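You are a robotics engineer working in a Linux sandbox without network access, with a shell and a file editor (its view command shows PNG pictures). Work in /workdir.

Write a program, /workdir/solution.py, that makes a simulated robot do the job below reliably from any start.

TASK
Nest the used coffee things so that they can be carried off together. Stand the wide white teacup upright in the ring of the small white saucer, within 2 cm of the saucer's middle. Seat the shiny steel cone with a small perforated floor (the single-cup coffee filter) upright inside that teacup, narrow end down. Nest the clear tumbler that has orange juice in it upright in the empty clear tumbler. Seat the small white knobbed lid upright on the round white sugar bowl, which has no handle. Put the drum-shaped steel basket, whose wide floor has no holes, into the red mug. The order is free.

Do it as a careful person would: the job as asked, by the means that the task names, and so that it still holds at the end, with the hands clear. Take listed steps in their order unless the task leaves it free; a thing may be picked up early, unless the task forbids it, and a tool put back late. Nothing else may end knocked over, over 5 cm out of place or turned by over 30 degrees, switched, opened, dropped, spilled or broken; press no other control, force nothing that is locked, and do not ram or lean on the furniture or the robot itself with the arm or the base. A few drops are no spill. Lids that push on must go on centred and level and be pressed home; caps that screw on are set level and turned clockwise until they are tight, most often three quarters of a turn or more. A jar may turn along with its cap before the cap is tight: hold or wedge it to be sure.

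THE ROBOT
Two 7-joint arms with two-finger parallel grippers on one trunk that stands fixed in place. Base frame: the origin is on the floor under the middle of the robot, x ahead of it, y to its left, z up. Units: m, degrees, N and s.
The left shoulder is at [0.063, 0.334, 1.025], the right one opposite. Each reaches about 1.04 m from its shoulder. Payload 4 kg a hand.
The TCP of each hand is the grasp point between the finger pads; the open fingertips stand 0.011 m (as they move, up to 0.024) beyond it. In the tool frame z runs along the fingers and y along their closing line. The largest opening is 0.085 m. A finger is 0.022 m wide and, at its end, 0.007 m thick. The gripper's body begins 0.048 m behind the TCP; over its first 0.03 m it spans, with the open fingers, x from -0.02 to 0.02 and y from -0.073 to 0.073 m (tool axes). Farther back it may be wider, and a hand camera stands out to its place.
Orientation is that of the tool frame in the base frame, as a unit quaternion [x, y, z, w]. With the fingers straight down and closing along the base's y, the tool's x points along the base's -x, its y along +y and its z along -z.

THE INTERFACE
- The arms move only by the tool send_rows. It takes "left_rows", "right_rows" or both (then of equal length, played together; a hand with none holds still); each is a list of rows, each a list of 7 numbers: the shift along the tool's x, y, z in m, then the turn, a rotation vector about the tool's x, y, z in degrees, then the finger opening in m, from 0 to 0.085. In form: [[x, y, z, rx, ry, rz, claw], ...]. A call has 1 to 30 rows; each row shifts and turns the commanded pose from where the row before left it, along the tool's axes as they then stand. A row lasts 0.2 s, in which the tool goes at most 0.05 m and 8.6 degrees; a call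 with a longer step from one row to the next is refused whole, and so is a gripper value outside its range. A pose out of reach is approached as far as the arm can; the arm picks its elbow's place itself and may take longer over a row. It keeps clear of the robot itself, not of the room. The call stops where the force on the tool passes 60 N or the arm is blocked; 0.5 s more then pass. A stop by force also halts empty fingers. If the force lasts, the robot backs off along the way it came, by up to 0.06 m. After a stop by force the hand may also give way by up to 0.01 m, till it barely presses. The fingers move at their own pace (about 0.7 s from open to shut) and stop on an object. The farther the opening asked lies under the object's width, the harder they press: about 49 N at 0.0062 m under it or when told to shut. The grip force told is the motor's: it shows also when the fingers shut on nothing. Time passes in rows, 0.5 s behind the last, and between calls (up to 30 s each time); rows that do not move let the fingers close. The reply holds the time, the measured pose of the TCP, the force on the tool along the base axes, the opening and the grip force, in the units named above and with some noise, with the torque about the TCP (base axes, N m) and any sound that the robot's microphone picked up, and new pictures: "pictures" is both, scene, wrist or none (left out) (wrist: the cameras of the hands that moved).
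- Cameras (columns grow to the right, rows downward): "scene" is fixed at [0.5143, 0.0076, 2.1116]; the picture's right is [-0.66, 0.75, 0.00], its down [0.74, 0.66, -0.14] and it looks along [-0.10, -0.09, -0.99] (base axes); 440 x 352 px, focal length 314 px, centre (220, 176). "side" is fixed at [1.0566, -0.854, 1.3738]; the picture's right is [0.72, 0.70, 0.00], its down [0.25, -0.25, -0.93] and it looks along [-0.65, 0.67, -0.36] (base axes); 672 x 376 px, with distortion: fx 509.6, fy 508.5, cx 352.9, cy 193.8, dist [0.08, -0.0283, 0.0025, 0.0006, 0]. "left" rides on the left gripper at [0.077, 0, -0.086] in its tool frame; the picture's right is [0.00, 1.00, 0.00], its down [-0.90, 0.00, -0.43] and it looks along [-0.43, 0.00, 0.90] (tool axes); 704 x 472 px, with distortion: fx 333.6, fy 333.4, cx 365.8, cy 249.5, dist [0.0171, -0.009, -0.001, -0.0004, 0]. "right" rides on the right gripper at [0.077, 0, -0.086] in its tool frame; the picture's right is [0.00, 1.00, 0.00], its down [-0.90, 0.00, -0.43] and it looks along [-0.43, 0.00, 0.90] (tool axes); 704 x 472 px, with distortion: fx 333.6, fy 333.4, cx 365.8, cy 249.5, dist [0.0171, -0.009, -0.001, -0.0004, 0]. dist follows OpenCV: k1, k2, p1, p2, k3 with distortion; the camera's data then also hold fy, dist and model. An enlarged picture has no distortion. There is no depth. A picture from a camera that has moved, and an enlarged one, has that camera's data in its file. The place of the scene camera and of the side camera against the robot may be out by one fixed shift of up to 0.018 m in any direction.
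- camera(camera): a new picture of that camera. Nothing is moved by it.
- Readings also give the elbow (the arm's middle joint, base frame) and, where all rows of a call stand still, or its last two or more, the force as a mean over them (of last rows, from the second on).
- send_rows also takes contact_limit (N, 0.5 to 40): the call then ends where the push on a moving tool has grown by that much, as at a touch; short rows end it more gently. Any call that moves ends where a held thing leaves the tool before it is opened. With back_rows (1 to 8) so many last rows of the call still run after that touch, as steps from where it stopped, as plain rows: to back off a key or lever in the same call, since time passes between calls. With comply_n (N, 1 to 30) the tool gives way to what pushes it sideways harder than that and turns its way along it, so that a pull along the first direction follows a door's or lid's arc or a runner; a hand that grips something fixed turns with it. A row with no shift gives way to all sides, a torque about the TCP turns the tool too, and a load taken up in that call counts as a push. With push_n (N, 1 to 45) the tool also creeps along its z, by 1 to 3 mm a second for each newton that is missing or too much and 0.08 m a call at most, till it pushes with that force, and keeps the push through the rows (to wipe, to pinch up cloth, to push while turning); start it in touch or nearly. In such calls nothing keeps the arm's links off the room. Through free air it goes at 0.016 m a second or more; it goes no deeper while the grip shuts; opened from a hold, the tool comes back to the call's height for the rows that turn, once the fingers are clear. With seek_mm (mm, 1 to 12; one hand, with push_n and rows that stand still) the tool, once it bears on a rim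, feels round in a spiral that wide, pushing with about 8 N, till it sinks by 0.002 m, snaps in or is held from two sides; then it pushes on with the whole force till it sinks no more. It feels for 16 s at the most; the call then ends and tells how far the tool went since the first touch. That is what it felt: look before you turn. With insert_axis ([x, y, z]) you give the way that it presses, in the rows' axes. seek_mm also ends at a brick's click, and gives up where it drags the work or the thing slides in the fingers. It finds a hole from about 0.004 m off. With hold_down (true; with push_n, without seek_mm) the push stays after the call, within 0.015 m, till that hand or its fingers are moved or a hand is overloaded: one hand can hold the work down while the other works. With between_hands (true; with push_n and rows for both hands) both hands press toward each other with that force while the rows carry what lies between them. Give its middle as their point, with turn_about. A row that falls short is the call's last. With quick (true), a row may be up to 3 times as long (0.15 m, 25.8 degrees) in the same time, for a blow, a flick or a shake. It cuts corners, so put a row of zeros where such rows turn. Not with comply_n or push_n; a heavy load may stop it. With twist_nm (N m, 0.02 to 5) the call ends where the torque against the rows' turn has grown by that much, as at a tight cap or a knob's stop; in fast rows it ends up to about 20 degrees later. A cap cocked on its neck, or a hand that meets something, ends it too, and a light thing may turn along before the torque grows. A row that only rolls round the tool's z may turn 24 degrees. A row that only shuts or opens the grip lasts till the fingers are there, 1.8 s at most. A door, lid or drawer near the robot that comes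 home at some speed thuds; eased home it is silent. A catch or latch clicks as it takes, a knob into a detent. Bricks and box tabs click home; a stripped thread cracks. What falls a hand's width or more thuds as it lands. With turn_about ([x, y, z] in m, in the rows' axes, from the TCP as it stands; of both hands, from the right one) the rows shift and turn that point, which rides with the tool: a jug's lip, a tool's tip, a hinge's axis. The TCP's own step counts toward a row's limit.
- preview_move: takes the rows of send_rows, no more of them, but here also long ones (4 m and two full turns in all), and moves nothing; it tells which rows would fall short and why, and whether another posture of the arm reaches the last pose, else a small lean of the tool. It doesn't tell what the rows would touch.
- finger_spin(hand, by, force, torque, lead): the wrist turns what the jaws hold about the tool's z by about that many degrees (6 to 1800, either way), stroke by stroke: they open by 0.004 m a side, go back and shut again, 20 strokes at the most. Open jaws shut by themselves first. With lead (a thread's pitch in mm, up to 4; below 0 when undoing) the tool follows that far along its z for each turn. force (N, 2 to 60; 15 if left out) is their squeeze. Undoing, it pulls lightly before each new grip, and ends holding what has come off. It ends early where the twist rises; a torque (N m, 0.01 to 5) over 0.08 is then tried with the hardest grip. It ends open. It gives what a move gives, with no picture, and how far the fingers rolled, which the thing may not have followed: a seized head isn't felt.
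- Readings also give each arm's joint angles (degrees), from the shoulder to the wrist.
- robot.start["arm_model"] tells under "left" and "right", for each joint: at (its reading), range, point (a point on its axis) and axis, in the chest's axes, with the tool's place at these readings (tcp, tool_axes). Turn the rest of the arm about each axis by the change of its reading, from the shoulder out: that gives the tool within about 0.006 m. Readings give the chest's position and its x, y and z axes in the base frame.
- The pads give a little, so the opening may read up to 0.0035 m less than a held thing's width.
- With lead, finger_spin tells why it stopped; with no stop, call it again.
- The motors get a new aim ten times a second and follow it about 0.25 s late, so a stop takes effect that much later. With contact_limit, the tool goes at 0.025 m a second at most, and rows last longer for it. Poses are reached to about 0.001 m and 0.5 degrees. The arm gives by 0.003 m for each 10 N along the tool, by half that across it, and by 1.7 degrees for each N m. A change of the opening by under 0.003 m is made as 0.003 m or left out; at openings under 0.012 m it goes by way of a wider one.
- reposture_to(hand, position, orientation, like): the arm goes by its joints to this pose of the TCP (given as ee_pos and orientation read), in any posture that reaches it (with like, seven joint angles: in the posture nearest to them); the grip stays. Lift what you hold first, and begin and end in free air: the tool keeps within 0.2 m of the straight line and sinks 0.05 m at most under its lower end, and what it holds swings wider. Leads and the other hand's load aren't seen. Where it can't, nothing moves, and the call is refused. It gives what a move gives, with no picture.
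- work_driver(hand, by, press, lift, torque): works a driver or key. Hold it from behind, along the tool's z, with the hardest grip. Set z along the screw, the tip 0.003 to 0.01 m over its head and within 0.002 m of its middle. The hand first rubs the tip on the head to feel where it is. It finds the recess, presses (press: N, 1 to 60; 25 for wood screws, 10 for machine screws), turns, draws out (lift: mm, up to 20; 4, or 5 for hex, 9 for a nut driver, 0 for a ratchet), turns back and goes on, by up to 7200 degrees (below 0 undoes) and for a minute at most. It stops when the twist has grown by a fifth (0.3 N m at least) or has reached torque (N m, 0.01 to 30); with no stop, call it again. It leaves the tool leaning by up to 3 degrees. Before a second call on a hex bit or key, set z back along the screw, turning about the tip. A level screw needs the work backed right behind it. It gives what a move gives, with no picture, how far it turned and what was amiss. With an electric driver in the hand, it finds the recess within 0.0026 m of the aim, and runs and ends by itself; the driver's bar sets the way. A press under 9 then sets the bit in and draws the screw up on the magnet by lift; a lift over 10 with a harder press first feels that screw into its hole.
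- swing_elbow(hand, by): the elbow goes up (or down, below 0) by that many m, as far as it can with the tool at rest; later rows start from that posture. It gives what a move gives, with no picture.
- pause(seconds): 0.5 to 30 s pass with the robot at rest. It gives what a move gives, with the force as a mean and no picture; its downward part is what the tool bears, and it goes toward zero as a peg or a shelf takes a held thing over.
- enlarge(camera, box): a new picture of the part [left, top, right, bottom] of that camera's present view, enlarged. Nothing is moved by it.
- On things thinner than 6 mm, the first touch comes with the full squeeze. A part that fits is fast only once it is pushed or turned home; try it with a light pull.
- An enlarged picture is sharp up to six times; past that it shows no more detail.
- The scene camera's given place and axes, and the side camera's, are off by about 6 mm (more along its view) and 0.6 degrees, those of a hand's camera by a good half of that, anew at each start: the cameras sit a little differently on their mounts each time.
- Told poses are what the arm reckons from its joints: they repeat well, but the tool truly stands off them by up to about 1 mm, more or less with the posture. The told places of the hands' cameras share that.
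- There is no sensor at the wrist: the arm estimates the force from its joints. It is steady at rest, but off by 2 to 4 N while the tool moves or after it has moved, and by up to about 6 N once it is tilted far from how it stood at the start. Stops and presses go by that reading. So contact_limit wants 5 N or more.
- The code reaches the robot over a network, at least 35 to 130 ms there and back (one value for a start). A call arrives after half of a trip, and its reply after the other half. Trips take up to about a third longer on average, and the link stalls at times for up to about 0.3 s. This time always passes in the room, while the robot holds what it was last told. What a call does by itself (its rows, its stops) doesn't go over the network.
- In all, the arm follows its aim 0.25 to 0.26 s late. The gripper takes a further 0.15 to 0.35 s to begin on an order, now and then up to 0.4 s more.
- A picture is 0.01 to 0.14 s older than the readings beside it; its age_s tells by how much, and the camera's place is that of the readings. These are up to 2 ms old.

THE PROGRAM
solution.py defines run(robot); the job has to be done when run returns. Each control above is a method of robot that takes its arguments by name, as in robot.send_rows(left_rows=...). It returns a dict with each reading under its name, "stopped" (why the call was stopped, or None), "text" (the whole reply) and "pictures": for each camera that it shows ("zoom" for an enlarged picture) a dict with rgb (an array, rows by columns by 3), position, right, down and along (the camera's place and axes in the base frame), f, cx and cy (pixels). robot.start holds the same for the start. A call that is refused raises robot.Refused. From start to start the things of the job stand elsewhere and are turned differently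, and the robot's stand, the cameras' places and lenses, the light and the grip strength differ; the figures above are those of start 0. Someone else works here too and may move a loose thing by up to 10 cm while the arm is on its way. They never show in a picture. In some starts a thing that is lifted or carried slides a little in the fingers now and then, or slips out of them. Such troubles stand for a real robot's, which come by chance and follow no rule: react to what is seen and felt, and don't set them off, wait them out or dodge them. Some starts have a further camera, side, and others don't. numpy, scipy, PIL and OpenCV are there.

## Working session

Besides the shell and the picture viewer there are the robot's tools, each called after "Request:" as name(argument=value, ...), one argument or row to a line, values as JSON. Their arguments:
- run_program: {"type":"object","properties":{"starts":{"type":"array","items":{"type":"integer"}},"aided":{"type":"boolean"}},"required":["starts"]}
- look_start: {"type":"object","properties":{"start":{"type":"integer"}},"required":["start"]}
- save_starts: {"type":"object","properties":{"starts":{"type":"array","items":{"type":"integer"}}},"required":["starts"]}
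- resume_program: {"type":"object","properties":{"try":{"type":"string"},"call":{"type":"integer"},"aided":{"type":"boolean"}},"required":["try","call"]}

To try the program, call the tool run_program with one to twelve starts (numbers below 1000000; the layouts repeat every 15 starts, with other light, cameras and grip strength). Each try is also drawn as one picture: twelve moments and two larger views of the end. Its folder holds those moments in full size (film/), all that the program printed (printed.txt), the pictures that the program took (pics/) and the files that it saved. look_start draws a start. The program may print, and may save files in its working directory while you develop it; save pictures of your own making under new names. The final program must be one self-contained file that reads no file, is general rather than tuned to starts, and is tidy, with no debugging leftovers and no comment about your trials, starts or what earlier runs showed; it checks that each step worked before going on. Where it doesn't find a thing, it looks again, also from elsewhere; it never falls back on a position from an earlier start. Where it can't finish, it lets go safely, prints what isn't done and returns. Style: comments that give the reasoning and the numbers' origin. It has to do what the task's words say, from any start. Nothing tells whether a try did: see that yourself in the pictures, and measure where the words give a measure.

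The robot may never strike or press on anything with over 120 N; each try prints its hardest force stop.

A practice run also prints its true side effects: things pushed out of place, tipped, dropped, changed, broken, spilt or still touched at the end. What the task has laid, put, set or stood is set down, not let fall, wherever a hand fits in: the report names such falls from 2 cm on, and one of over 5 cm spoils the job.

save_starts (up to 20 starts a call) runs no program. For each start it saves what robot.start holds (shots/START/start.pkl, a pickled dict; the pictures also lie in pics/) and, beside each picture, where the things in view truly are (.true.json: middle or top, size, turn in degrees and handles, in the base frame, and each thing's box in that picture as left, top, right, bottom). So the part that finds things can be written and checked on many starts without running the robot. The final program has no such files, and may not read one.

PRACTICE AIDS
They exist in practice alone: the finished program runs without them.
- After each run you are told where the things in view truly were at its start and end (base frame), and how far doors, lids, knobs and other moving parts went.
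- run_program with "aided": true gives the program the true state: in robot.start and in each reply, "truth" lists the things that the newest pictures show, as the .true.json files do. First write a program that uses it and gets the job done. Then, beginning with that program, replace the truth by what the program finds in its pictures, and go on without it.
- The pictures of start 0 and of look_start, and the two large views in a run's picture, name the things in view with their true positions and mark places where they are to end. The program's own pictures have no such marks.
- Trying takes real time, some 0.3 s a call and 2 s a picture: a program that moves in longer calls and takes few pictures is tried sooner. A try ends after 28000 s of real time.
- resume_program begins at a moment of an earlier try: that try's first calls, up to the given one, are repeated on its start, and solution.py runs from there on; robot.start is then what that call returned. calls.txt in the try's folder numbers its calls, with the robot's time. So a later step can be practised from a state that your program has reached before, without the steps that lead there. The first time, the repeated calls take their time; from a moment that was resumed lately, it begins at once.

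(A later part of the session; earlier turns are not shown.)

View /workdir/view/all_scene.png

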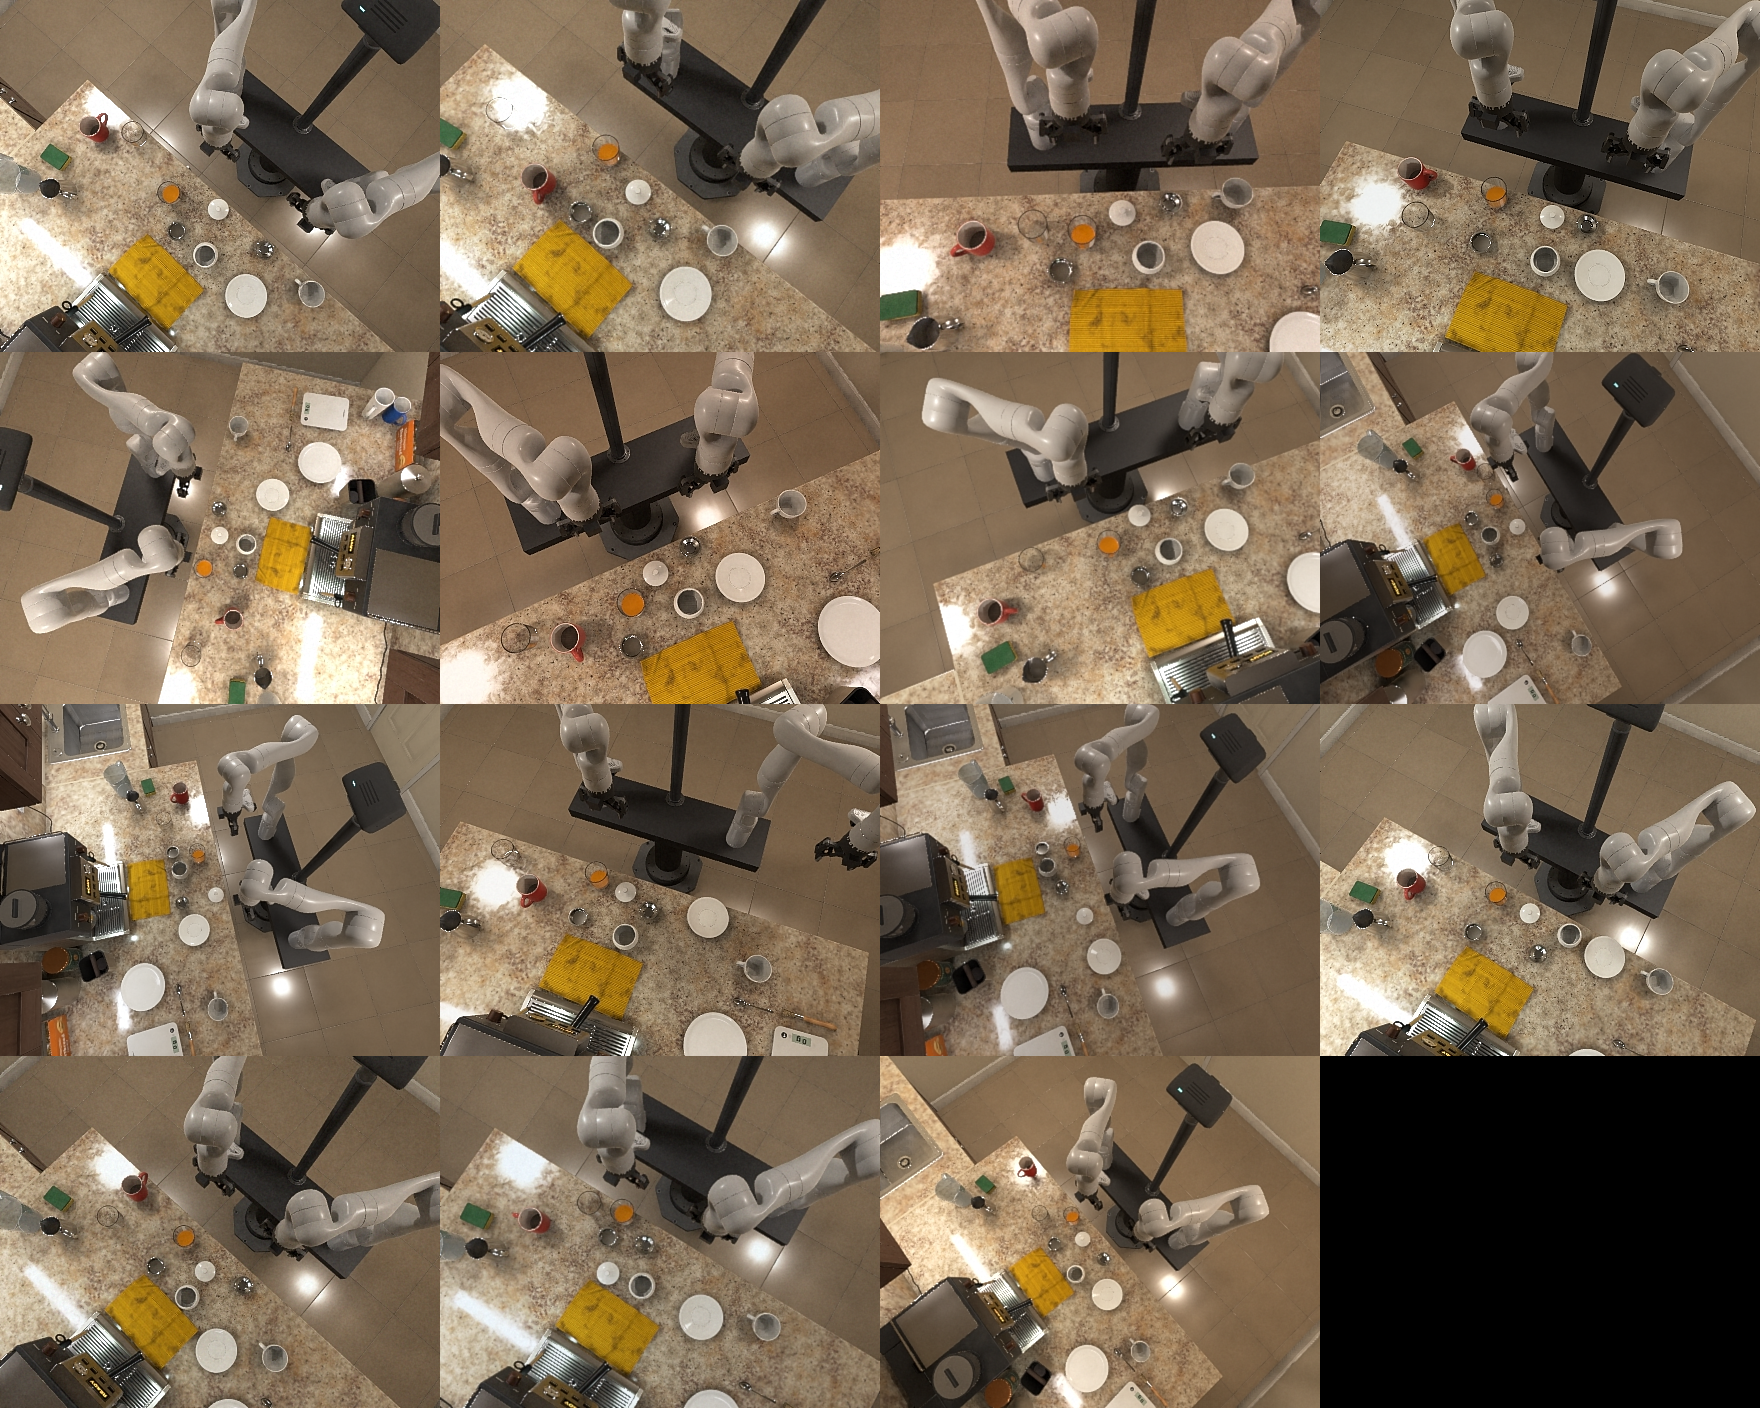

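View /workdir/view/all_side.png

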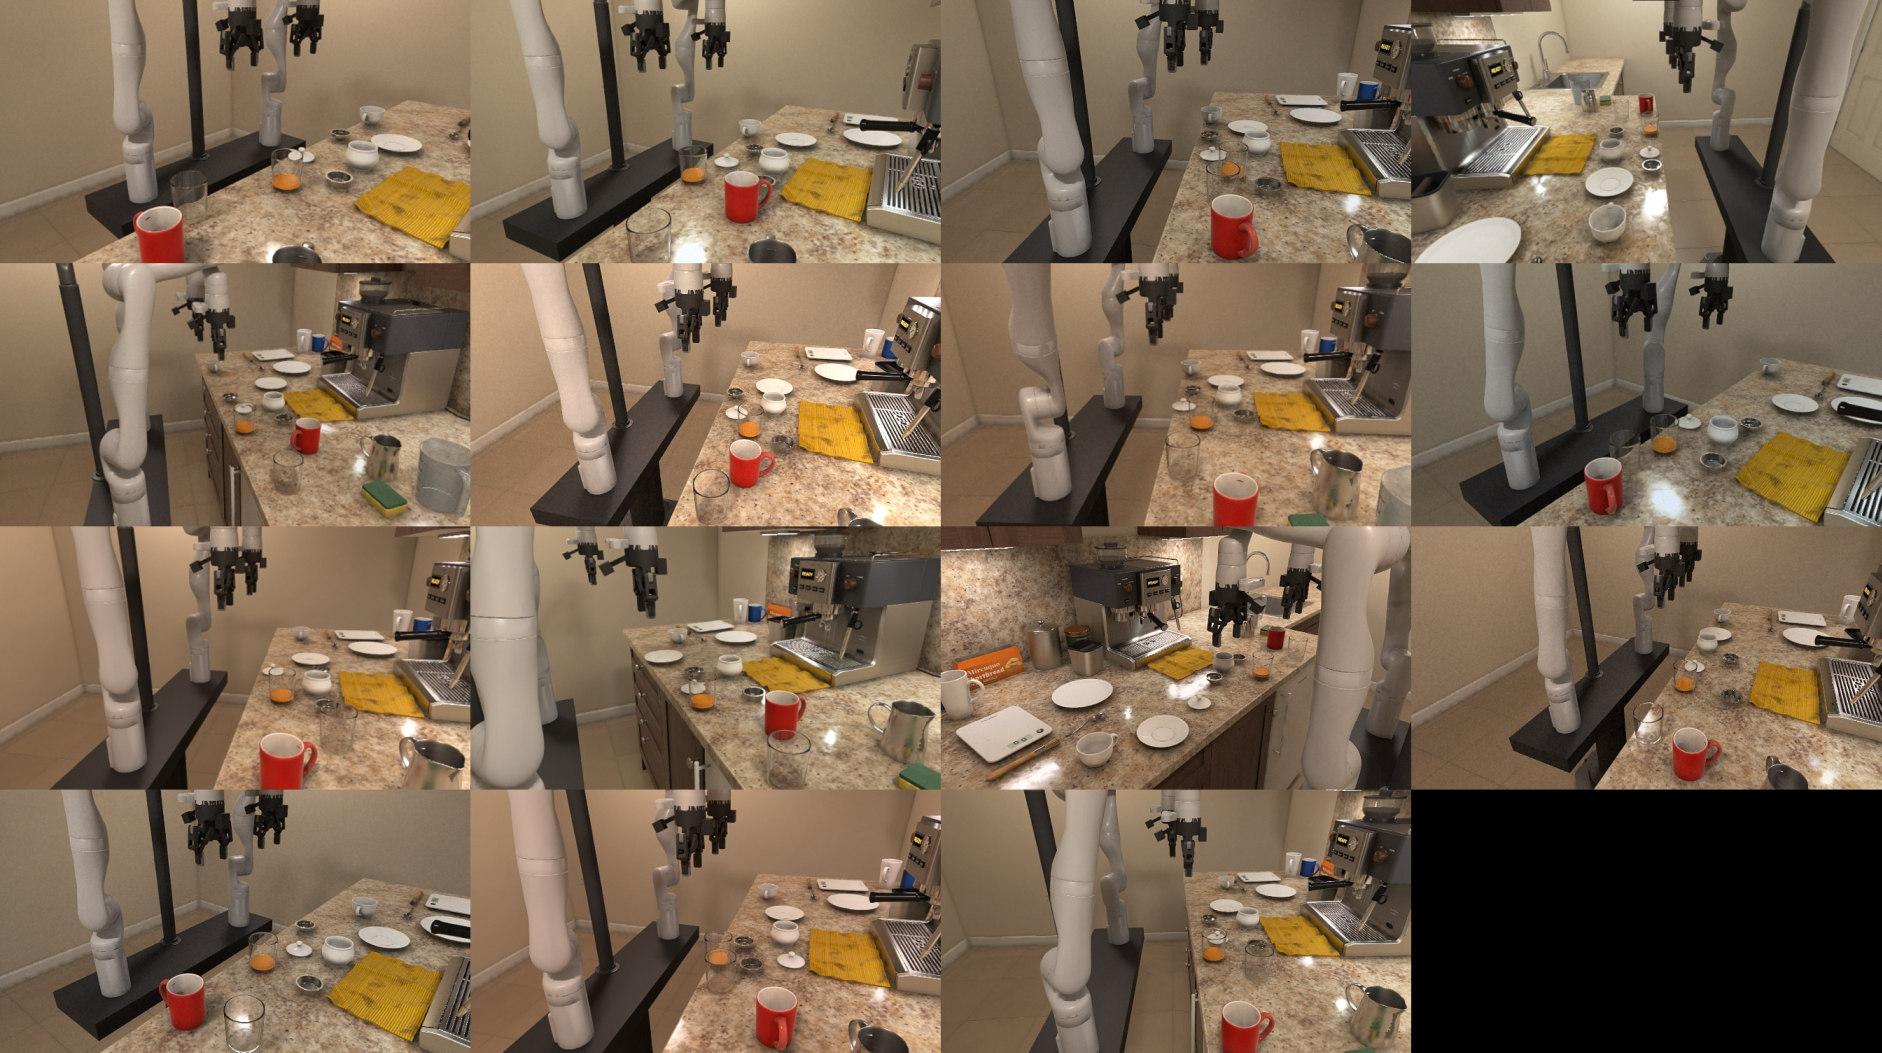

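```bash
cd /workdir; cat > tools/base.py <<'EOF'
import numpy as np, cv2, pickle, os, json, time
from scipy.spatial.transform import Rotation as Rot
CAM_POS=np.array([0.077,0,-0.086])
def down(yaw=0.0, pitch=0.0, roll=0.0):
    """fingers down, turned by yaw about z; pitch about tool y"""
    return Rot.from_euler('z',yaw,degrees=True).as_matrix()@np.diag([-1.,1,-1])@Rot.from_euler('y',pitch,degrees=True).as_matrix()@Rot.from_euler('x',roll,degrees=True).as_matrix()
class Arm:
    def __init__(s,robot,name,st):
        s.r=robot;s.n=name;s.st=st;s.claw=min(0.085,st['last'][name+'_finger_gap'])
    @property
    def p(s): return np.array(s.st['last'][s.n+'_ee_pos'],float)
    @property
    def R(s): return Rot.from_quat(s.st['last'][s.n+'_orientation']).as_matrix()
    def get(s,k): return s.st['last'][s.n+'_'+k]
    def rows(s,p,R,claw,step=0.045,ang=8.0,p0=None,R0=None):
        p0=s.p if p0 is None else p0; R0=s.R if R0 is None else R0
        rv=Rot.from_matrix(R0.T@R).as_rotvec()
        n=int(max(1,np.ceil(np.linalg.norm(p-p0)/step),np.ceil(np.degrees(np.linalg.norm(rv))/ang)))
        out=[];Rk=R0
        for k in range(n):
            out.append([*map(float,Rk.T@((p-p0)/n)),*map(float,np.degrees(rv/n)),float(claw)])
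            Rk=Rk@Rot.from_rotvec(rv/n).as_matrix()
        return out
    def send(s,rows,**kw):
        for i in range(0,len(rows),30):
            s.st['last']=r=s.r.send_rows(**{s.n+'_rows':rows[i:i+30]},**kw)
            if r['stopped']: break
        return r
    def move(s,p,R=None,claw=None,step=0.045,ang=8.0,**kw):
        if claw is not None: s.claw=claw
        R=s.R if R is None else R
        p=np.array(p,float)
        r=s.send(s.rows(p,R,s.claw,step,ang),**kw)
        e=np.linalg.norm(s.p-p); a=np.degrees(Rot.from_matrix(s.R.T@R).magnitude())
        print(f"{s.n} move {np.round(p,4)} err {e*1000:.1f}mm {a:.2f}deg stopped={r['stopped']} t={r['t']} F={s.get('contact_force')} gap={s.get('finger_gap')} gf={s.get('gripper_force')} q={s.get('joint angles')}")
        return r
    def grip(s,claw,n=1):
        s.claw=claw
        r=s.send([[0,0,0,0,0,0,claw]]*n)
        print(f"{s.n} grip {claw} -> {s.get('finger_gap')} gf={s.get('gripper_force')} F={s.get('contact_force')} stopped={r['stopped']}")
        return r
def project(pic,P,dist=True):
    P=np.asarray(P,float)-pic['position']
    x=P@pic['right'];y=P@pic['down'];z=P@pic['along']
    x=x/z;y=y/z
    if dist and 'dist' in pic:
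        k1,k2,p1,p2,k3=pic['dist'];r2=x*x+y*y;k=1+k1*r2+k2*r2*r2+k3*r2**3
        x,y=x*k+2*p1*x*y+p2*(r2+2*x*x),y*k+p1*(r2+2*y*y)+2*p2*x*y
    return np.stack([pic['f']*x+pic['cx'],pic.get('fy',pic['f'])*y+pic['cy']],-1)
def zoom_at(robot,cam,pic,P,half):
    u=project(pic,P); z=(np.asarray(P)-pic['position'])@pic['along']
    h=pic['f']*half/z; H,W=pic['rgb'].shape[:2]
    box=[int(max(0,u[0]-h)),int(max(0,u[1]-h)),int(min(W,u[0]+h)),int(min(H,u[1]+h))]
    r=robot.enlarge(camera=cam,box=box)
    z=r['pictures']['zoom']
    print('zoom',cam,box,z['rgb'].shape,z['f'],z['cx'],z['cy'])
    return z
def save(name,obj):
    pickle.dump(obj,open(name+'.pkl','wb'))
def things(reply):
    T={}
    tr=reply['truth']
    tr=tr['things'] if isinstance(tr,dict) else tr
    for t in tr:
        if 'centre' not in t: continue
        n=t['name']
        while n in T: n+='2'
        T[n]=t
    return T
EOF
cat > tools/ex1.py <<'EOF'
def run(robot):
    print(os.getcwd(), os.listdir('.'))
    st={'last':robot.start}
    print(robot.start['truth'])
    T=things(robot.start)
    L=Arm(robot,'left',st);Rr=Arm(robot,'right',st)
    out={}
    side=robot.start['pictures']['side']
    for n,t in T.items():
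        try: out[n+'_side']=zoom_at(robot,'side',side,t['centre'],0.065 if n!='saucer' else 0.09)
        except Exception as e: print(n,e)
    for n,t in T.items():
        c=np.array(t['centre']); A=L if c[1]>0 else Rr
        O=Rr if A is L else L
        home=np.array([0.33,0.33 if O is L else -0.33,1.2])
        if np.linalg.norm(O.p-home)>0.01: O.move(home,down())
        for tag,pitch,d in (('top',25.4,0.22),('obl',-25,0.22)):
            R=down(0,pitch)
            along=R@np.array([-0.43,0,0.9]); along/=np.linalg.norm(along)
            cam=np.array([c[0],c[1],t['foot_top_z'][1]])-along*d
            p=cam-R@CAM_POS
            print(n,tag,along,p)
            A.move([p[0],p[1],max(p[2],1.12)],R)
            r=A.move(p,R,pictures='wrist')
            pic=r['pictures'][A.n]
            out[n+'_'+tag]=pic
            out[n+'_'+tag+'_z']=zoom_at(robot,A.n,pic,c,0.065 if n!='saucer' else 0.09)
            A.move([p[0],p[1],max(p[2],1.12)],R)
    save('ex1',out)
EOF
cat tools/base.py tools/ex1.py > solution.py
```

```text
(no output)
```

Request:
run_program(
  starts=[0],
  aided=true,
)

```text
start 0: the program ran to its end; ended at 97 s after 85 calls; force stops 0; side effects: none; picture: runs/002_start0/film.png
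truly, at the start (base frame, m): teacup middle [0.485, 0.399, 0.941], turned -90.0 degrees; saucer middle [0.645, 0.253, 0.92], turned -50.0 degrees; single filter basket middle [0.48, 0.199, 0.923], turned -100.0 degrees; teacup top [0.485, 0.411, 0.917], turned -90.0 degrees; sugar bowl lid middle [0.481, -0.026, 0.928], turned 36.0 degrees; sugar bowl middle [0.634, 0.049, 0.942], turned 65.0 degrees; tumbler middle [0.555, -0.194, 0.956], turned 64.0 degrees; tumbler middle [0.481, -0.442, 0.956], turned -146.0 degrees; blind filter basket middle [0.643, -0.087, 0.922], turned -84.0 degrees; mug middle [0.55, -0.573, 0.957], turned -174.0 degrees
truly, at the end (base frame, m): teacup middle [0.485, 0.399, 0.941], turned -90.0 degrees; saucer middle [0.645, 0.253, 0.92], turned -50.0 degrees; single filter basket middle [0.48, 0.199, 0.923], turned -100.0 degrees; teacup top [0.485, 0.411, 0.917], turned -90.0 degrees; sugar bowl lid middle [0.481, -0.026, 0.928], turned 36.0 degrees; sugar bowl middle [0.634, 0.049, 0.942], turned 65.0 degrees; tumbler middle [0.555, -0.194, 0.956], turned 64.0 degrees; tumbler middle [0.481, -0.442, 0.956], turned -146.0 degrees; blind filter basket middle [0.643, -0.087, 0.922], turned -84.0 degrees; mug middle [0.55, -0.573, 0.957], turned -174.0 degrees; sponge middle [0.745, -0.62, 0.926]; steel milk jug middle [0.81, -0.49, 0.965], turned 110.0 degrees; measuring jug middle [0.88, -0.655, 0.982], turned -105.0 degrees
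truly, parts that move: top drawer slides from 0 (shut) to 475 (open) mm: 0 at the start, 0 to 0 on the way, 0 at the end; kitchen scale tare button slides from 0 (shut) to 2 (open) mm: -0 at the start, -0 to -0 on the way, -0 at the end; one-cup button slides from 0 (shut) to 2 (open) mm: -0 at the start, -0 to -0 on the way, -0 at the end; two-cup button slides from 0 (shut) to 2 (open) mm: -0 at the start, -0 to -0 on the way, -0 at the end; hot water button slides from 0 (shut) to 2 (open) mm: -0 at the start, -0 to -0 on the way, -0 at the end; steam knob turns from 0 (shut) to 90 (open) degrees: 0 at the start, 0 to 0 on the way, 0 at the end; steam wand turns from 0 (shut) to 38 (open) degrees: -0 at the start, -0 to -0 on the way, -0 at the end
.087       1.04228453]
right move [ 0.6751 -0.087   1.12  ] err 150.6mm 17.27deg stopped=None t=80.7 F=[-1.0, -0.3, 1.9] gap=0.0853 gf=0.1 q=[175.2, -47.6, 121.3, 33.9, 38.3, 117.5, 152.9]
right move [ 0.6751 -0.087   1.0423] err 166.6mm 17.38deg stopped=None t=81.6 F=[-0.4, 1.2, 1.8] gap=0.0853 gf=0.0 q=[175.3, -47.8, 121.2, 33.8, 38.5, 117.2, 152.8]
zoom right [423, 209, 561, 347] (474, 704, 3) 1144.9 -79.8 138.9
right move [ 0.6751 -0.087   1.12  ] err 147.7mm 17.49deg stopped=None t=82.5 F=[-1.6, 0.8, 1.5] gap=0.0853 gf=0.1 q=[175.4, -47.8, 121.2, 33.9, 38.5, 117.1, 152.6]
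blind filter basket obl [ 0.77204     0.         -0.63557394] [ 0.57928207 -0.087       1.0274254 ]
right move [ 0.5793 -0.087   1.12  ] err 0.4mm 0.60deg stopped=None t=84.3 F=[-1.4, 0.0, 0.6] gap=0.0853 gf=0.0 q=[173.5, -29.2, 117.9, 74.7, 45.5, 75.5, 125.1]
right move [ 0.5793 -0.087   1.0274] err 1.1mm 0.51deg stopped=None t=85.6 F=[0.9, 0.3, -1.4] gap=0.0853 gf=0.1 q=[172.8, -31.8, 121.3, 88.6, 50.5, 62.1, 117.3]
zoom right [270, 142, 461, 332] (474, 704, 3) 832.6 352.6 267.6
right move [ 0.5793 -0.087   1.12  ] err 0.3mm 0.13deg stopped=None t=87.0 F=[-0.1, 1.0, 0.1] gap=0.0853 gf=0.1 q=[173.7, -28.9, 118.4, 74.9, 45.4, 75.2, 125.6]
mug top [ 0.00239868  0.         -0.99999712] [ 0.58214069 -0.573       1.11428453]
right move [ 0.5821 -0.573   1.12  ] err 154.2mm 16.00deg stopped=None t=89.5 F=[-0.6, -1.6, 1.5] gap=0.0853 gf=0.1 q=[154.2, -45.5, 127.0, 36.3, 36.1, 117.5, 175.2]
right move [ 0.5821 -0.573   1.1143] err 150.9mm 16.12deg stopped=None t=90.3 F=[-0.7, 0.8, 2.4] gap=0.0853 gf=0.1 q=[153.5, -45.3, 126.8, 37.0, 36.1, 117.1, 175.3]
zoom right [86, 114, 254, 282] (474, 704, 3) 944.4 902.0 381.5
right move [ 0.5821 -0.573   1.12  ] err 147.4mm 16.12deg stopped=None t=91.3 F=[-0.3, -0.2, 0.8] gap=0.0853 gf=0.1 q=[153.0, -45.3, 126.6, 37.4, 36.1, 116.8, 175.5]
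mug obl [ 0.77204     0.         -0.63557394] [ 0.48628207 -0.573       1.0994254 ]
right move [ 0.4863 -0.573   1.12  ] err 1.5mm 0.39deg stopped=None t=93.9 F=[0.3, -0.8, -0.4] gap=0.0853 gf=0.0 q=[85.8, -41.2, 76.9, 88.7, 42.9, 74.9, 175.1]
right move [ 0.4863 -0.573   1.0994] err 1.3mm 0.07deg stopped=None t=95.5 F=[-0.9, 0.8, 0.1] gap=0.0853 gf=0.0 q=[85.7, -44.9, 74.9, 92.4, 47.1, 74.0, 171.7]
zoom right [279, 114, 452, 287] (474, 704, 3) 915.4 352.6 370.5
right move [ 0.4863 -0.573   1.12  ] err 0.8mm 0.13deg stopped=None t=96.5 F=[1.2, 1.3, 1.0] gap=0.0853 gf=0.0 q=[87.4, -46.0, 71.8, 89.1, 48.7, 78.8, 170.6]
```

```bash
cd /workdir; ls runs/002_start0 runs/002_start0/* | head -120; head -c 9000 runs/002_start0/printed.txt; head -20 runs/002_start0/calls.txt
```

```text
runs/002_start0/calls.txt
runs/002_start0/ex1.pkl
runs/002_start0/film.png
runs/002_start0/printed.txt
runs/002_start0/solution.py

runs/002_start0:
calls.txt
ex1.pkl
film
film.png
pics
printed.txt
solution.py

runs/002_start0/film:
00_0s.png
01_11s.png
02_16s.png
03_28s.png
04_34s.png
05_47s.png
06_52s.png
07_65s.png
08_72s.png
09_83s.png
10_90s.png
11_97s.png

runs/002_start0/pics:
000_left.json
000_left.png
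000_right.json
000_right.png
000_scene.json
000_scene.png
000_side.json
000_side.png
001_zoom.json
001_zoom.png
002_zoom.json
002_zoom.png
003_zoom.json
003_zoom.png
004_zoom.json
004_zoom.png
005_zoom.json
005_zoom.png
006_zoom.json
006_zoom.png
007_zoom.json
007_zoom.png
008_zoom.json
008_zoom.png
009_zoom.json
009_zoom.png
013_left.json
013_left.png
014_zoom.json
014_zoom.png
017_left.json
017_left.png
019_zoom.json
019_zoom.png
023_left.json
023_left.png
024_zoom.json
024_zoom.png
027_left.json
027_left.png
029_zoom.json
029_zoom.png
032_left.json
032_left.png
033_zoom.json
033_zoom.png
037_left.json
037_left.png
038_zoom.json
038_zoom.png
043_right.json
043_right.png
044_zoom.json
044_zoom.png
048_right.json
048_right.png
049_zoom.json
049_zoom.png
054_left.json
054_left.png
055_zoom.json
055_zoom.png
059_left.json
059_left.png
060_zoom.json
060_zoom.png
065_right.json
065_right.png
067_zoom.json
067_zoom.png
070_right.json
070_right.png
071_zoom.json
071_zoom.png
075_right.json
075_right.png
076_zoom.json
076_zoom.png
079_right.json
079_right.png
080_zoom.json
080_zoom.png
084_right.json
084_right.png
085_zoom.json
085_zoom.png
089_right.json
089_right.png
090_zoom.json
090_zoom.png
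/workdir/runs/002_start0 ['.link', 'solution.py', 'printed.txt', 'pics']
[{'name': 'teacup', 'centre': [0.485, 0.399, 0.941], 'size': [0.112, 0.086, 0.062], 'yaw': -90.0, 'tilt': 0, 'foot_top_z': [0.91, 0.972], 'handles': [[0.485, 0.346, 0.95]]}, {'name': 'saucer', 'centre': [0.645, 0.253, 0.92], 'size': [0.15, 0.148, 0.02], 'yaw': -50.0, 'tilt': 0, 'foot_top_z': [0.91, 0.93]}, {'name': 'single filter basket', 'centre': [0.48, 0.199, 0.923], 'size': [0.069, 0.069, 0.026], 'yaw': -100.0, 'tilt': 0, 'foot_top_z': [0.91, 0.936]}, {'name': 'teacup', 'top': [0.485, 0.411, 0.917], 'size': [0.035, 0.035], 'yaw': -90.0}, {'name': 'sugar bowl lid', 'centre': [0.481, -0.026, 0.928], 'size': [0.078, 0.078, 0.036], 'yaw': 36.0, 'tilt': 0, 'foot_top_z': [0.91, 0.946], 'handles': [[0.481, -0.026, 0.942]]}, {'name': 'sugar bowl', 'centre': [0.634, 0.049, 0.942], 'size': [0.089, 0.089, 0.065], 'yaw': 65.0, 'tilt': 0, 'foot_top_z': [0.91, 0.975]}, {'name': 'tumbler', 'centre': [0.555, -0.194, 0.956], 'size': [0.08, 0.078, 0.092], 'yaw': 64.0, 'tilt': 0, 'foot_top_z': [0.91, 1.002]}, {'name': 'tumbler', 'centre': [0.481, -0.442, 0.956], 'size': [0.08, 0.078, 0.092], 'yaw': -146.0, 'tilt': 0, 'foot_top_z': [0.91, 1.002]}, {'name': 'blind filter basket', 'centre': [0.643, -0.087, 0.922], 'size': [0.069, 0.069, 0.023], 'yaw': -84.0, 'tilt': 0, 'foot_top_z': [0.91, 0.933]}, {'name': 'mug', 'centre': [0.55, -0.573, 0.957], 'size': [0.116, 0.078, 0.095], 'yaw': -174.0, 'tilt': 0, 'foot_top_z': [0.91, 1.005], 'handles': [[0.497, -0.578, 0.965]]}]
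zoom side [504, 148, 552, 196] (378, 672, 3) 4031.2 -1035.5 361.3
zoom side [525, 172, 603, 250] (378, 672, 3) 2486.0 -678.9 106.4
zoom side [459, 171, 513, 224] (378, 672, 3) 3638.6 -608.4 162.7
zoom side [400, 192, 461, 253] (378, 672, 3) 3151.5 -142.6 11.5
zoom side [484, 195, 548, 260] (378, 672, 3) 2968.7 -605.0 -5.8
zoom side [373, 212, 445, 284] (378, 672, 3) 2675.2 42.4 -95.4
zoom side [232, 243, 314, 326] (378, 672, 3) 2330.9 699.5 -224.0
zoom side [448, 226, 518, 296] (378, 672, 3) 2759.9 -362.8 -172.7
zoom side [174, 292, 274, 376] (378, 672, 3) 2317.1 915.1 -441.2
right move [ 0.33 -0.33  1.2 ] err 0.9mm 0.16deg stopped=None t=3.4 F=[-1.0, 0.6, 0.9] gap=0.0853 gf=0.1 q=[34.4, -6.9, 29.2, 84.0, 3.3, 102.1, 175.3]
teacup top [ 0.00239868  0.         -0.99999712] [0.51714069 0.399      1.08128453]
left move [0.5171 0.399  1.12  ] err 59.7mm 5.37deg stopped=None t=5.6 F=[-0.4, -0.1, -0.4] gap=0.0853 gf=0.0 q=[-12.4, 32.1, -20.9, 52.0, 9.5, 117.4, 175.5]
left move [0.5171 0.399  1.0813] err 49.1mm 3.87deg stopped=None t=6.5 F=[-0.7, 0.5, -0.7] gap=0.0853 gf=0.1 q=[-15.1, 36.0, -24.7, 50.5, 12.5, 117.5, 175.3]
zoom left [322, 189, 476, 343] (474, 704, 3) 1026.0 250.0 185.8
left move [0.5171 0.399  1.12  ] err 37.2mm 3.87deg stopped=None t=7.5 F=[-0.3, -0.1, 0.1] gap=0.0853 gf=0.1 q=[-15.1, 36.1, -24.7, 50.5, 12.5, 117.3, 175.3]
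teacup obl [ 0.77204     0.         -0.63557394] [0.42128207 0.399      1.0664254 ]
left move [0.4213 0.399  1.12  ] err 1.3mm 0.12deg stopped=None t=10.0 F=[-0.8, -0.3, -1.6] gap=0.0853 gf=0.1 q=[-113.5, 22.3, -121.2, 105.4, 24.1, 62.4, 167.9]
left move [0.4213 0.399  1.0664] err 1.3mm 0.24deg stopped=None t=11.1 F=[-0.4, 0.0, -0.6] gap=0.0853 gf=0.1 q=[-103.4, 27.6, -116.0, 114.0, 34.7, 56.8, 156.4]
zoom left [278, 127, 458, 307] (474, 704, 3) 879.4 346.0 321.9
left move [0.4213 0.399  1.12  ] err 1.1mm 0.26deg stopped=None t=12.3 F=[-0.7, 0.0, -1.0] gap=0.0853 gf=0.2 q=[-104.8, 27.9, -121.0, 105.5, 32.4, 66.3, 158.8]
saucer top [ 0.00239868  0.         -0.99999712] [0.67714069 0.253      1.03928453]
left move [0.6771 0.253  1.12  ] err 92.9mm 16.34deg stopped=None t=16.1 F=[0.4, 0.2, 0.1] gap=0.0853 gf=0.1 q=[-4.2, 44.8, -28.4, 29.3, 18.9, 117.3, 169.0]
left move [0.6771 0.253  1.0393] err 114.1mm 15.30deg stopped=None t=18.2 F=[0.2, -0.1, 0.2] gap=0.0853 gf=0.1 q=[2.0, 45.0, -4.9, 27.6, 2.7, 117.5, 175.1]
zoom left [221, 177, 417, 372] (474, 704, 3) 811.0 465.1 175.9
left move [0.6771 0.253  1.12  ] err 86.8mm 15.30deg stopped=None t=19.2 F=[0.5, 0.6, -0.3] gap=0.0853 gf=0.1 q=[2.0, 45.1, -4.9, 27.7, 2.7, 117.3, 175.1]
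saucer obl [ 0.77204     0.         -0.63557394] [0.58128207 0.253      1.0244254 ]
left move [0.5813 0.253  1.12  ] err 0.1mm 0.24deg stopped=None t=21.0 F=[0.4, -1.1, -0.7] gap=0.0853 gf=0.1 q=[-4.8, 12.8, -20.4, 84.6, 12.2, 59.2, 161.9]
left move [0.5813 0.253  1.0244] err 0.5mm 0.17deg stopped=None t=22.2 F=[-0.9, -0.7, -0.4] gap=0.0853 gf=0.1 q=[-3.9, 16.4, -19.3, 97.8, 16.2, 43.2, 157.0]
zoom left [233, 106, 498, 371] (474, 704, 3) 597.6 352.3 256.0
left move [0.5813 0.253  1.12  ] err 1.8mm 0.40deg stopped=None t=23.6 F=[0.2, -1.4, -1.7] gap=0.0853 gf=0.1 q=[-6.0, 13.0, -21.3, 84.1, 11.8, 59.8, 162.4]
single filter basket top [ 0.00239868  0.         -0.99999712] [0.51214069 0.199      1.04528453]
left move [0.5121 0.199  1.12  ] err 12.7mm 8.03deg stopped=None t=25.9 F=[0.4, 0.2, -0.4] gap=0.0853 gf=0.1 q=[8.6, 38.6, -10.1, 40.8, 0.9, 117.6, 162.6]
left move [0.5121 0.199  1.0453] err 0.8mm 0.28deg stopped=None t=26.9 F=[0.9, 0.5, 0.2] gap=0.0853 gf=0.4 q=[8.1, 43.1, -11.1, 49.1, 0.1, 112.6, 161.8]
zoom left [271, 157, 458, 344] (474, 704, 3) 845.7 355.1 234.1
left move [0.5121 0.199  1.12  ] err 45.9mm 0.55deg stopped=None t=28.0 F=[-0.3, -0.4, 1.2] gap=0.0853 gf=0.0 q=[9.9, 42.6, -6.7, 44.0, -2.6, 117.5, 163.2]
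single filter basket obl [ 0.77204     0.         -0.63557394] [0.41628207 0.199      1.0304254 ]
left move [0.4163 0.199  1.12  ] err 1.0mm 0.44deg stopped=None t=30.0 F=[-0.7, 0.1, 0.0] gap=0.0853 gf=0.1 q=[15.4, -7.1, -12.5, 104.7, 11.7, 60.1, 148.1]
left move [0.4163 0.199  1.0304] err 0.7mm 0.33deg stopped=None t=31.1 F=[-0.5, 0.1, -0.4] gap=0.0853 gf=0.1 q=[15.4, -2.8, -13.6, 117.9, 16.0, 44.2, 141.5]
zoom left [271, 143, 461, 332] (474, 704, 3) 837.0 351.3 266.5
left move [0.4163 0.199  1.12  ] err 0.6mm 0.21deg stopped=None t=32.2 F=[-0.2, -0.8, -1.0] gap=0.0853 gf=0.0 q=[15.7, -6.7, -12.0, 104.1, 11.3, 60.7, 148.6]
left move [0.33 0.33 1.2 ] err 0.8mm 0.16deg stopped=None t=34.2 F=[0.6, 0.3, -0.7] gap=0.0853 gf=0.0 q=[33.4, -7.0, 28.4, 84.0, 3.3, 102.0, 175.5]
sugar bowl lid top [ 0.00239868  0.         -0.99999712] [ 0.51314069 -0.026       1.05528453]
right move [ 0.5131 -0.026   1.12  ] err 101.6mm 7.71deg stopped=None t=38.0 F=[1.0, -1.1, 1.2] gap=0.0853 gf=0.1 q=[14.1, 35.5, -23.8, 44.0, 3.1, 117.1, 145.5]
right move [ 0.5131 -0.026   1.0553] err 99.9mm 6.20deg stopped=None t=39.0 F=[-1.0, -1.9, -0.1] gap=0.0853 gf=0.1 q=[20.1, 39.0, -12.6, 40.5, -2.8, 117.6, 147.9]
zoom right [361, 197, 503, 339] (474, 704, 3) 1113.0 131.5 174.9
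right move [ 0.5131 -0.026   1.12  ] err 71.3mm 6.58deg stopped=None t=40.0 F=[-0.7, -2.1, 1.5] gap=0.0853 gf=0.0 q=[20.1, 39.0, -12.7, 40.0, -2.8, 117.4, 147.9]
sugar bowl lid obl [ 0.77204     0.         -0.63557394] [ 0.41728207 -0.026       1.0404254 ]
right move [ 0.4173 -0.026   1.12  ] err 0.7mm 0.26deg stopped=None t=41.8 F=[-0.1, -0.2, -0.8] gap=0.0853 gf=0.0 q=[40.9, 9.8, -14.5, 87.7, 24.1, 69.4, 119.1]
right move [ 0.4173 -0.026   1.0404] err 1.2mm 0.26deg stopped=None t=42.9 F=[-0.2, 0.0, 0.3] gap=0.0853 gf=0.0 q=[41.5, 12.6, -14.5, 99.1, 28.2, 57.0, 111.5]
zoom right [271, 137, 457, 323] (474, 704, 3) 850.6 356.4 286.1
right move [ 0.4173 -0.026   1.12  ] err 0.5mm 0.24deg stopped=None t=44.1 F=[0.2, 0.3, -0.4] gap=0.0853 gf=0.0 q=[40.4, 10.0, -15.7, 87.4, 24.8, 70.0, 118.5]
right move [ 0.33 -0.33  1.2 ] err 1.7mm 0.20deg stopped=None t=46.9 F=[-0.5, -0.3, 1.1] gap=0.0853 gf=0.0 q=[37.2, -6.8, 31.7, 83.7, 3.6, 102.2, 175.2]
sugar bowl top [ 0.00239868  0.         -0.99999712] [0.66614069 0.049      1.08428453]
left move [0.6661 0.049  1.12  ] err 216.1mm 12.54deg stopped=None t=50.4 F=[0.3, 0.9, -0.4] gap=0.0853 gf=0.0 q=[14.0, 33.0, -3.9, 41.8, -2.0, 117.4, 161.8]
left move [0.6661 0.049  1.0843] err 220.6mm 12.54deg stopped=None t=51.2 F=[-0.4, -0.2, -0.3] gap=0.0853 gf=0.1 q=[12.9, 33.8, -7.4, 41.2, -0.2, 117.3, 160.5]
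zoom left [174, 294, 299, 419] (474, 704, 3) 1267.0 840.5 -169.0
left move [0.6661 0.049  1.12  ] err 208.6mm 12.89deg stopped=None t=52.3 F=[0.0, 0.8, 0.2] gap=0.0853 gf=0.1 q=[14.4, 33.8, -3.4, 40.7, -2.5, 117.3, 161.7]
sugar bowl obl [ 0.77204     0.         -0.63557394] [0.57028207 0.049      1.0694254 ]
left move [0.5703 0.049  1.12  ] err 0.5mm 0.44deg stopped=None t=53.9 F=[-1.5, -0.2, -0.7] gap=0.0853 gf=0.0 q=[35.2, 22.3, -2.1, 70.1, 17.0, 68.3, 139.1]
left move [0.5703 0.049  1.0694] err 0.8mm 0.39deg stopped=None t=55.1 F=[0.2, -1.3, -1.4] gap=0.0853 gf=0.1 q=[34.8, 22.8, -2.4, 79.0, 18.3, 58.7, 136.4]
zoom left [277, 125, 457, 305] (474, 704, 3) 879.0 348.7 327.1
left move [0.5703 0.049  1.12  ] err 1.1mm 0.48deg stopped=None t=56.3 F=[-0.4, -0.1, -1.2] gap=0.0853 gf=0.1 q=[34.0, 22.5, -3.3, 69.9, 16.9, 68.3, 139.3]
left move [0.33 0.33 1.2 ] err 1.2mm 0.34deg stopped=None t=59.1 F=[0.8, -0.8, -0.9] gap=0.0853 gf=0.1 q=[35.7, -7.0, 30.2, 83.8, 3.8, 102.0, 175.1]
t1 0.1 s enlarge
2 0.2 s enlarge
3 0.4 s enlarge
4 0.5 s enlarge
5 0.7 s enlarge
6 0.8 s enlarge
7 1.0 s enlarge
8 1.1 s enlarge
9 1.3 s enlarge
10 3.4 s send_rows
11 5.6 s send_rows
12 6.5 s send_rows
13 6.6 s enlarge
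14 7.5 s send_rows
15 10.0 s send_rows
16 11.1 s send_rows
17 11.2 s enlarge
18 12.3 s send_rows
19 16.1 s send_rows
20 18.2 s send_rows
```

View /workdir/runs/002_start0/film.png

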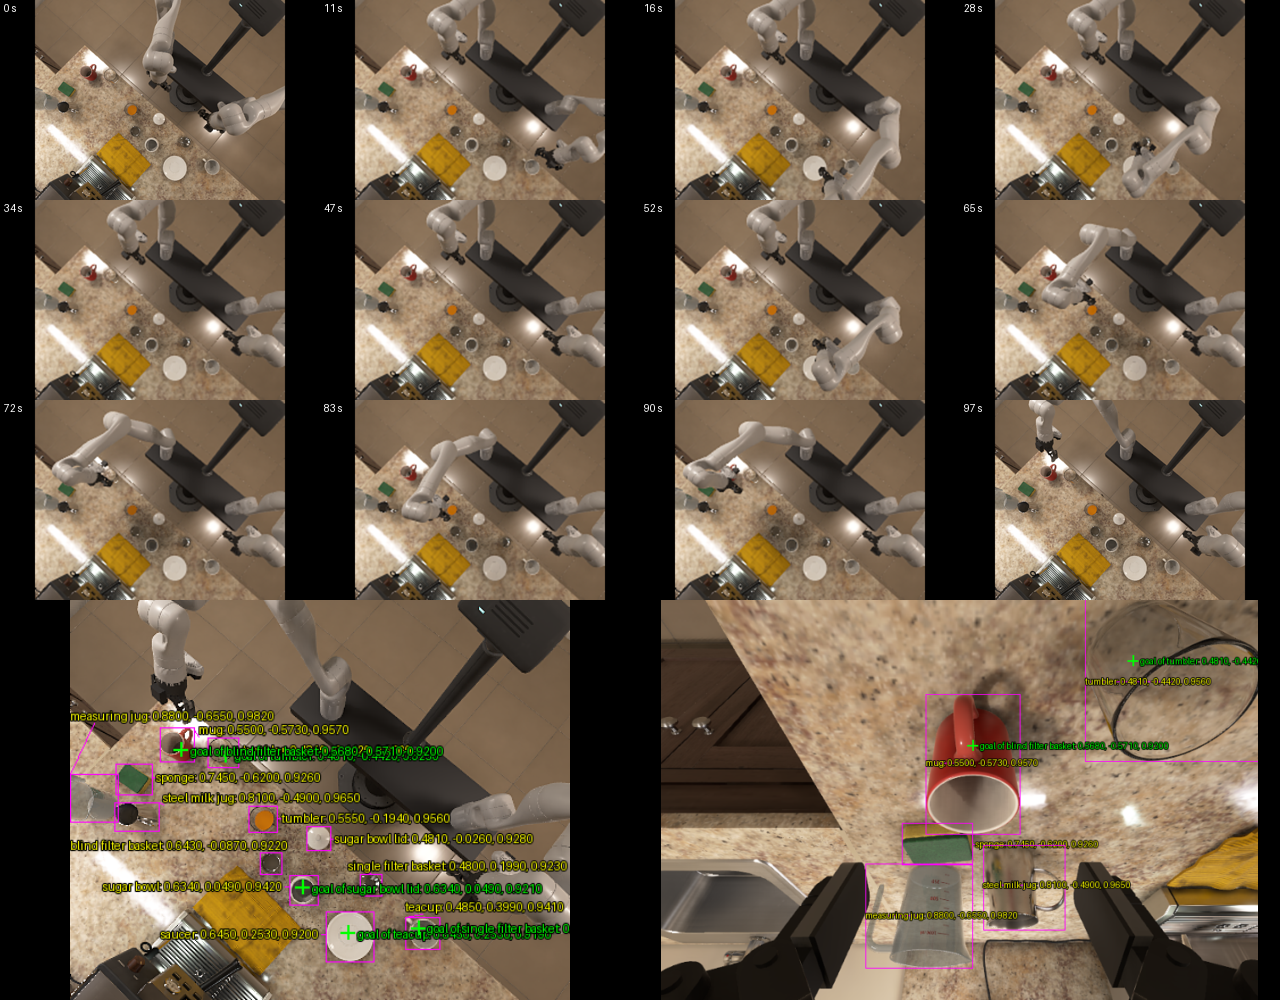

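```bash
cd /workdir; cat > tools/mont.py <<'EOF'
import cv2,numpy as np
def mont(ims,cols,path,labels=None,scale=1.0,rgb=True):
    ims=[np.ascontiguousarray(i[...,::-1] if rgb else i) for i in ims]
    if scale!=1: ims=[cv2.resize(i,None,fx=scale,fy=scale,interpolation=cv2.INTER_AREA if scale<1 else cv2.INTER_CUBIC) for i in ims]
    H=max(i.shape[0] for i in ims);W=max(i.shape[1] for i in ims)
    ims=[cv2.copyMakeBorder(i,0,H-i.shape[0],0,W-i.shape[1],0) for i in ims]
    if labels:
        for i,l in zip(ims,labels):
            cv2.putText(i,str(l),(4,14),0,0.45,(0,0,0),3);cv2.putText(i,str(l),(4,14),0,0.45,(0,255,255),1)
    while len(ims)%cols: ims.append(np.zeros((H,W,3),np.uint8))
    cv2.imwrite(path,np.vstack([np.hstack(ims[r:r+cols]) for r in range(0,len(ims),cols)]))
EOF
python3 -c "
import sys;sys.path.insert(0,'tools')
from mont import *
import pickle
d=pickle.load(open('runs/002_start0/ex1.pkl','rb'))
for tag in ['_side','_obl_z','_top_z']:
    ks=[k for k in d if k.endswith(tag)]
    ims=[d[k]['rgb'] for k in ks]
    ims=[i[:,i.shape[1]//2-250:i.shape[1]//2+250] for i in ims]
    mont(ims,3,f'view/ex1{tag}.png',ks)
"
```

```text
(no output)
```

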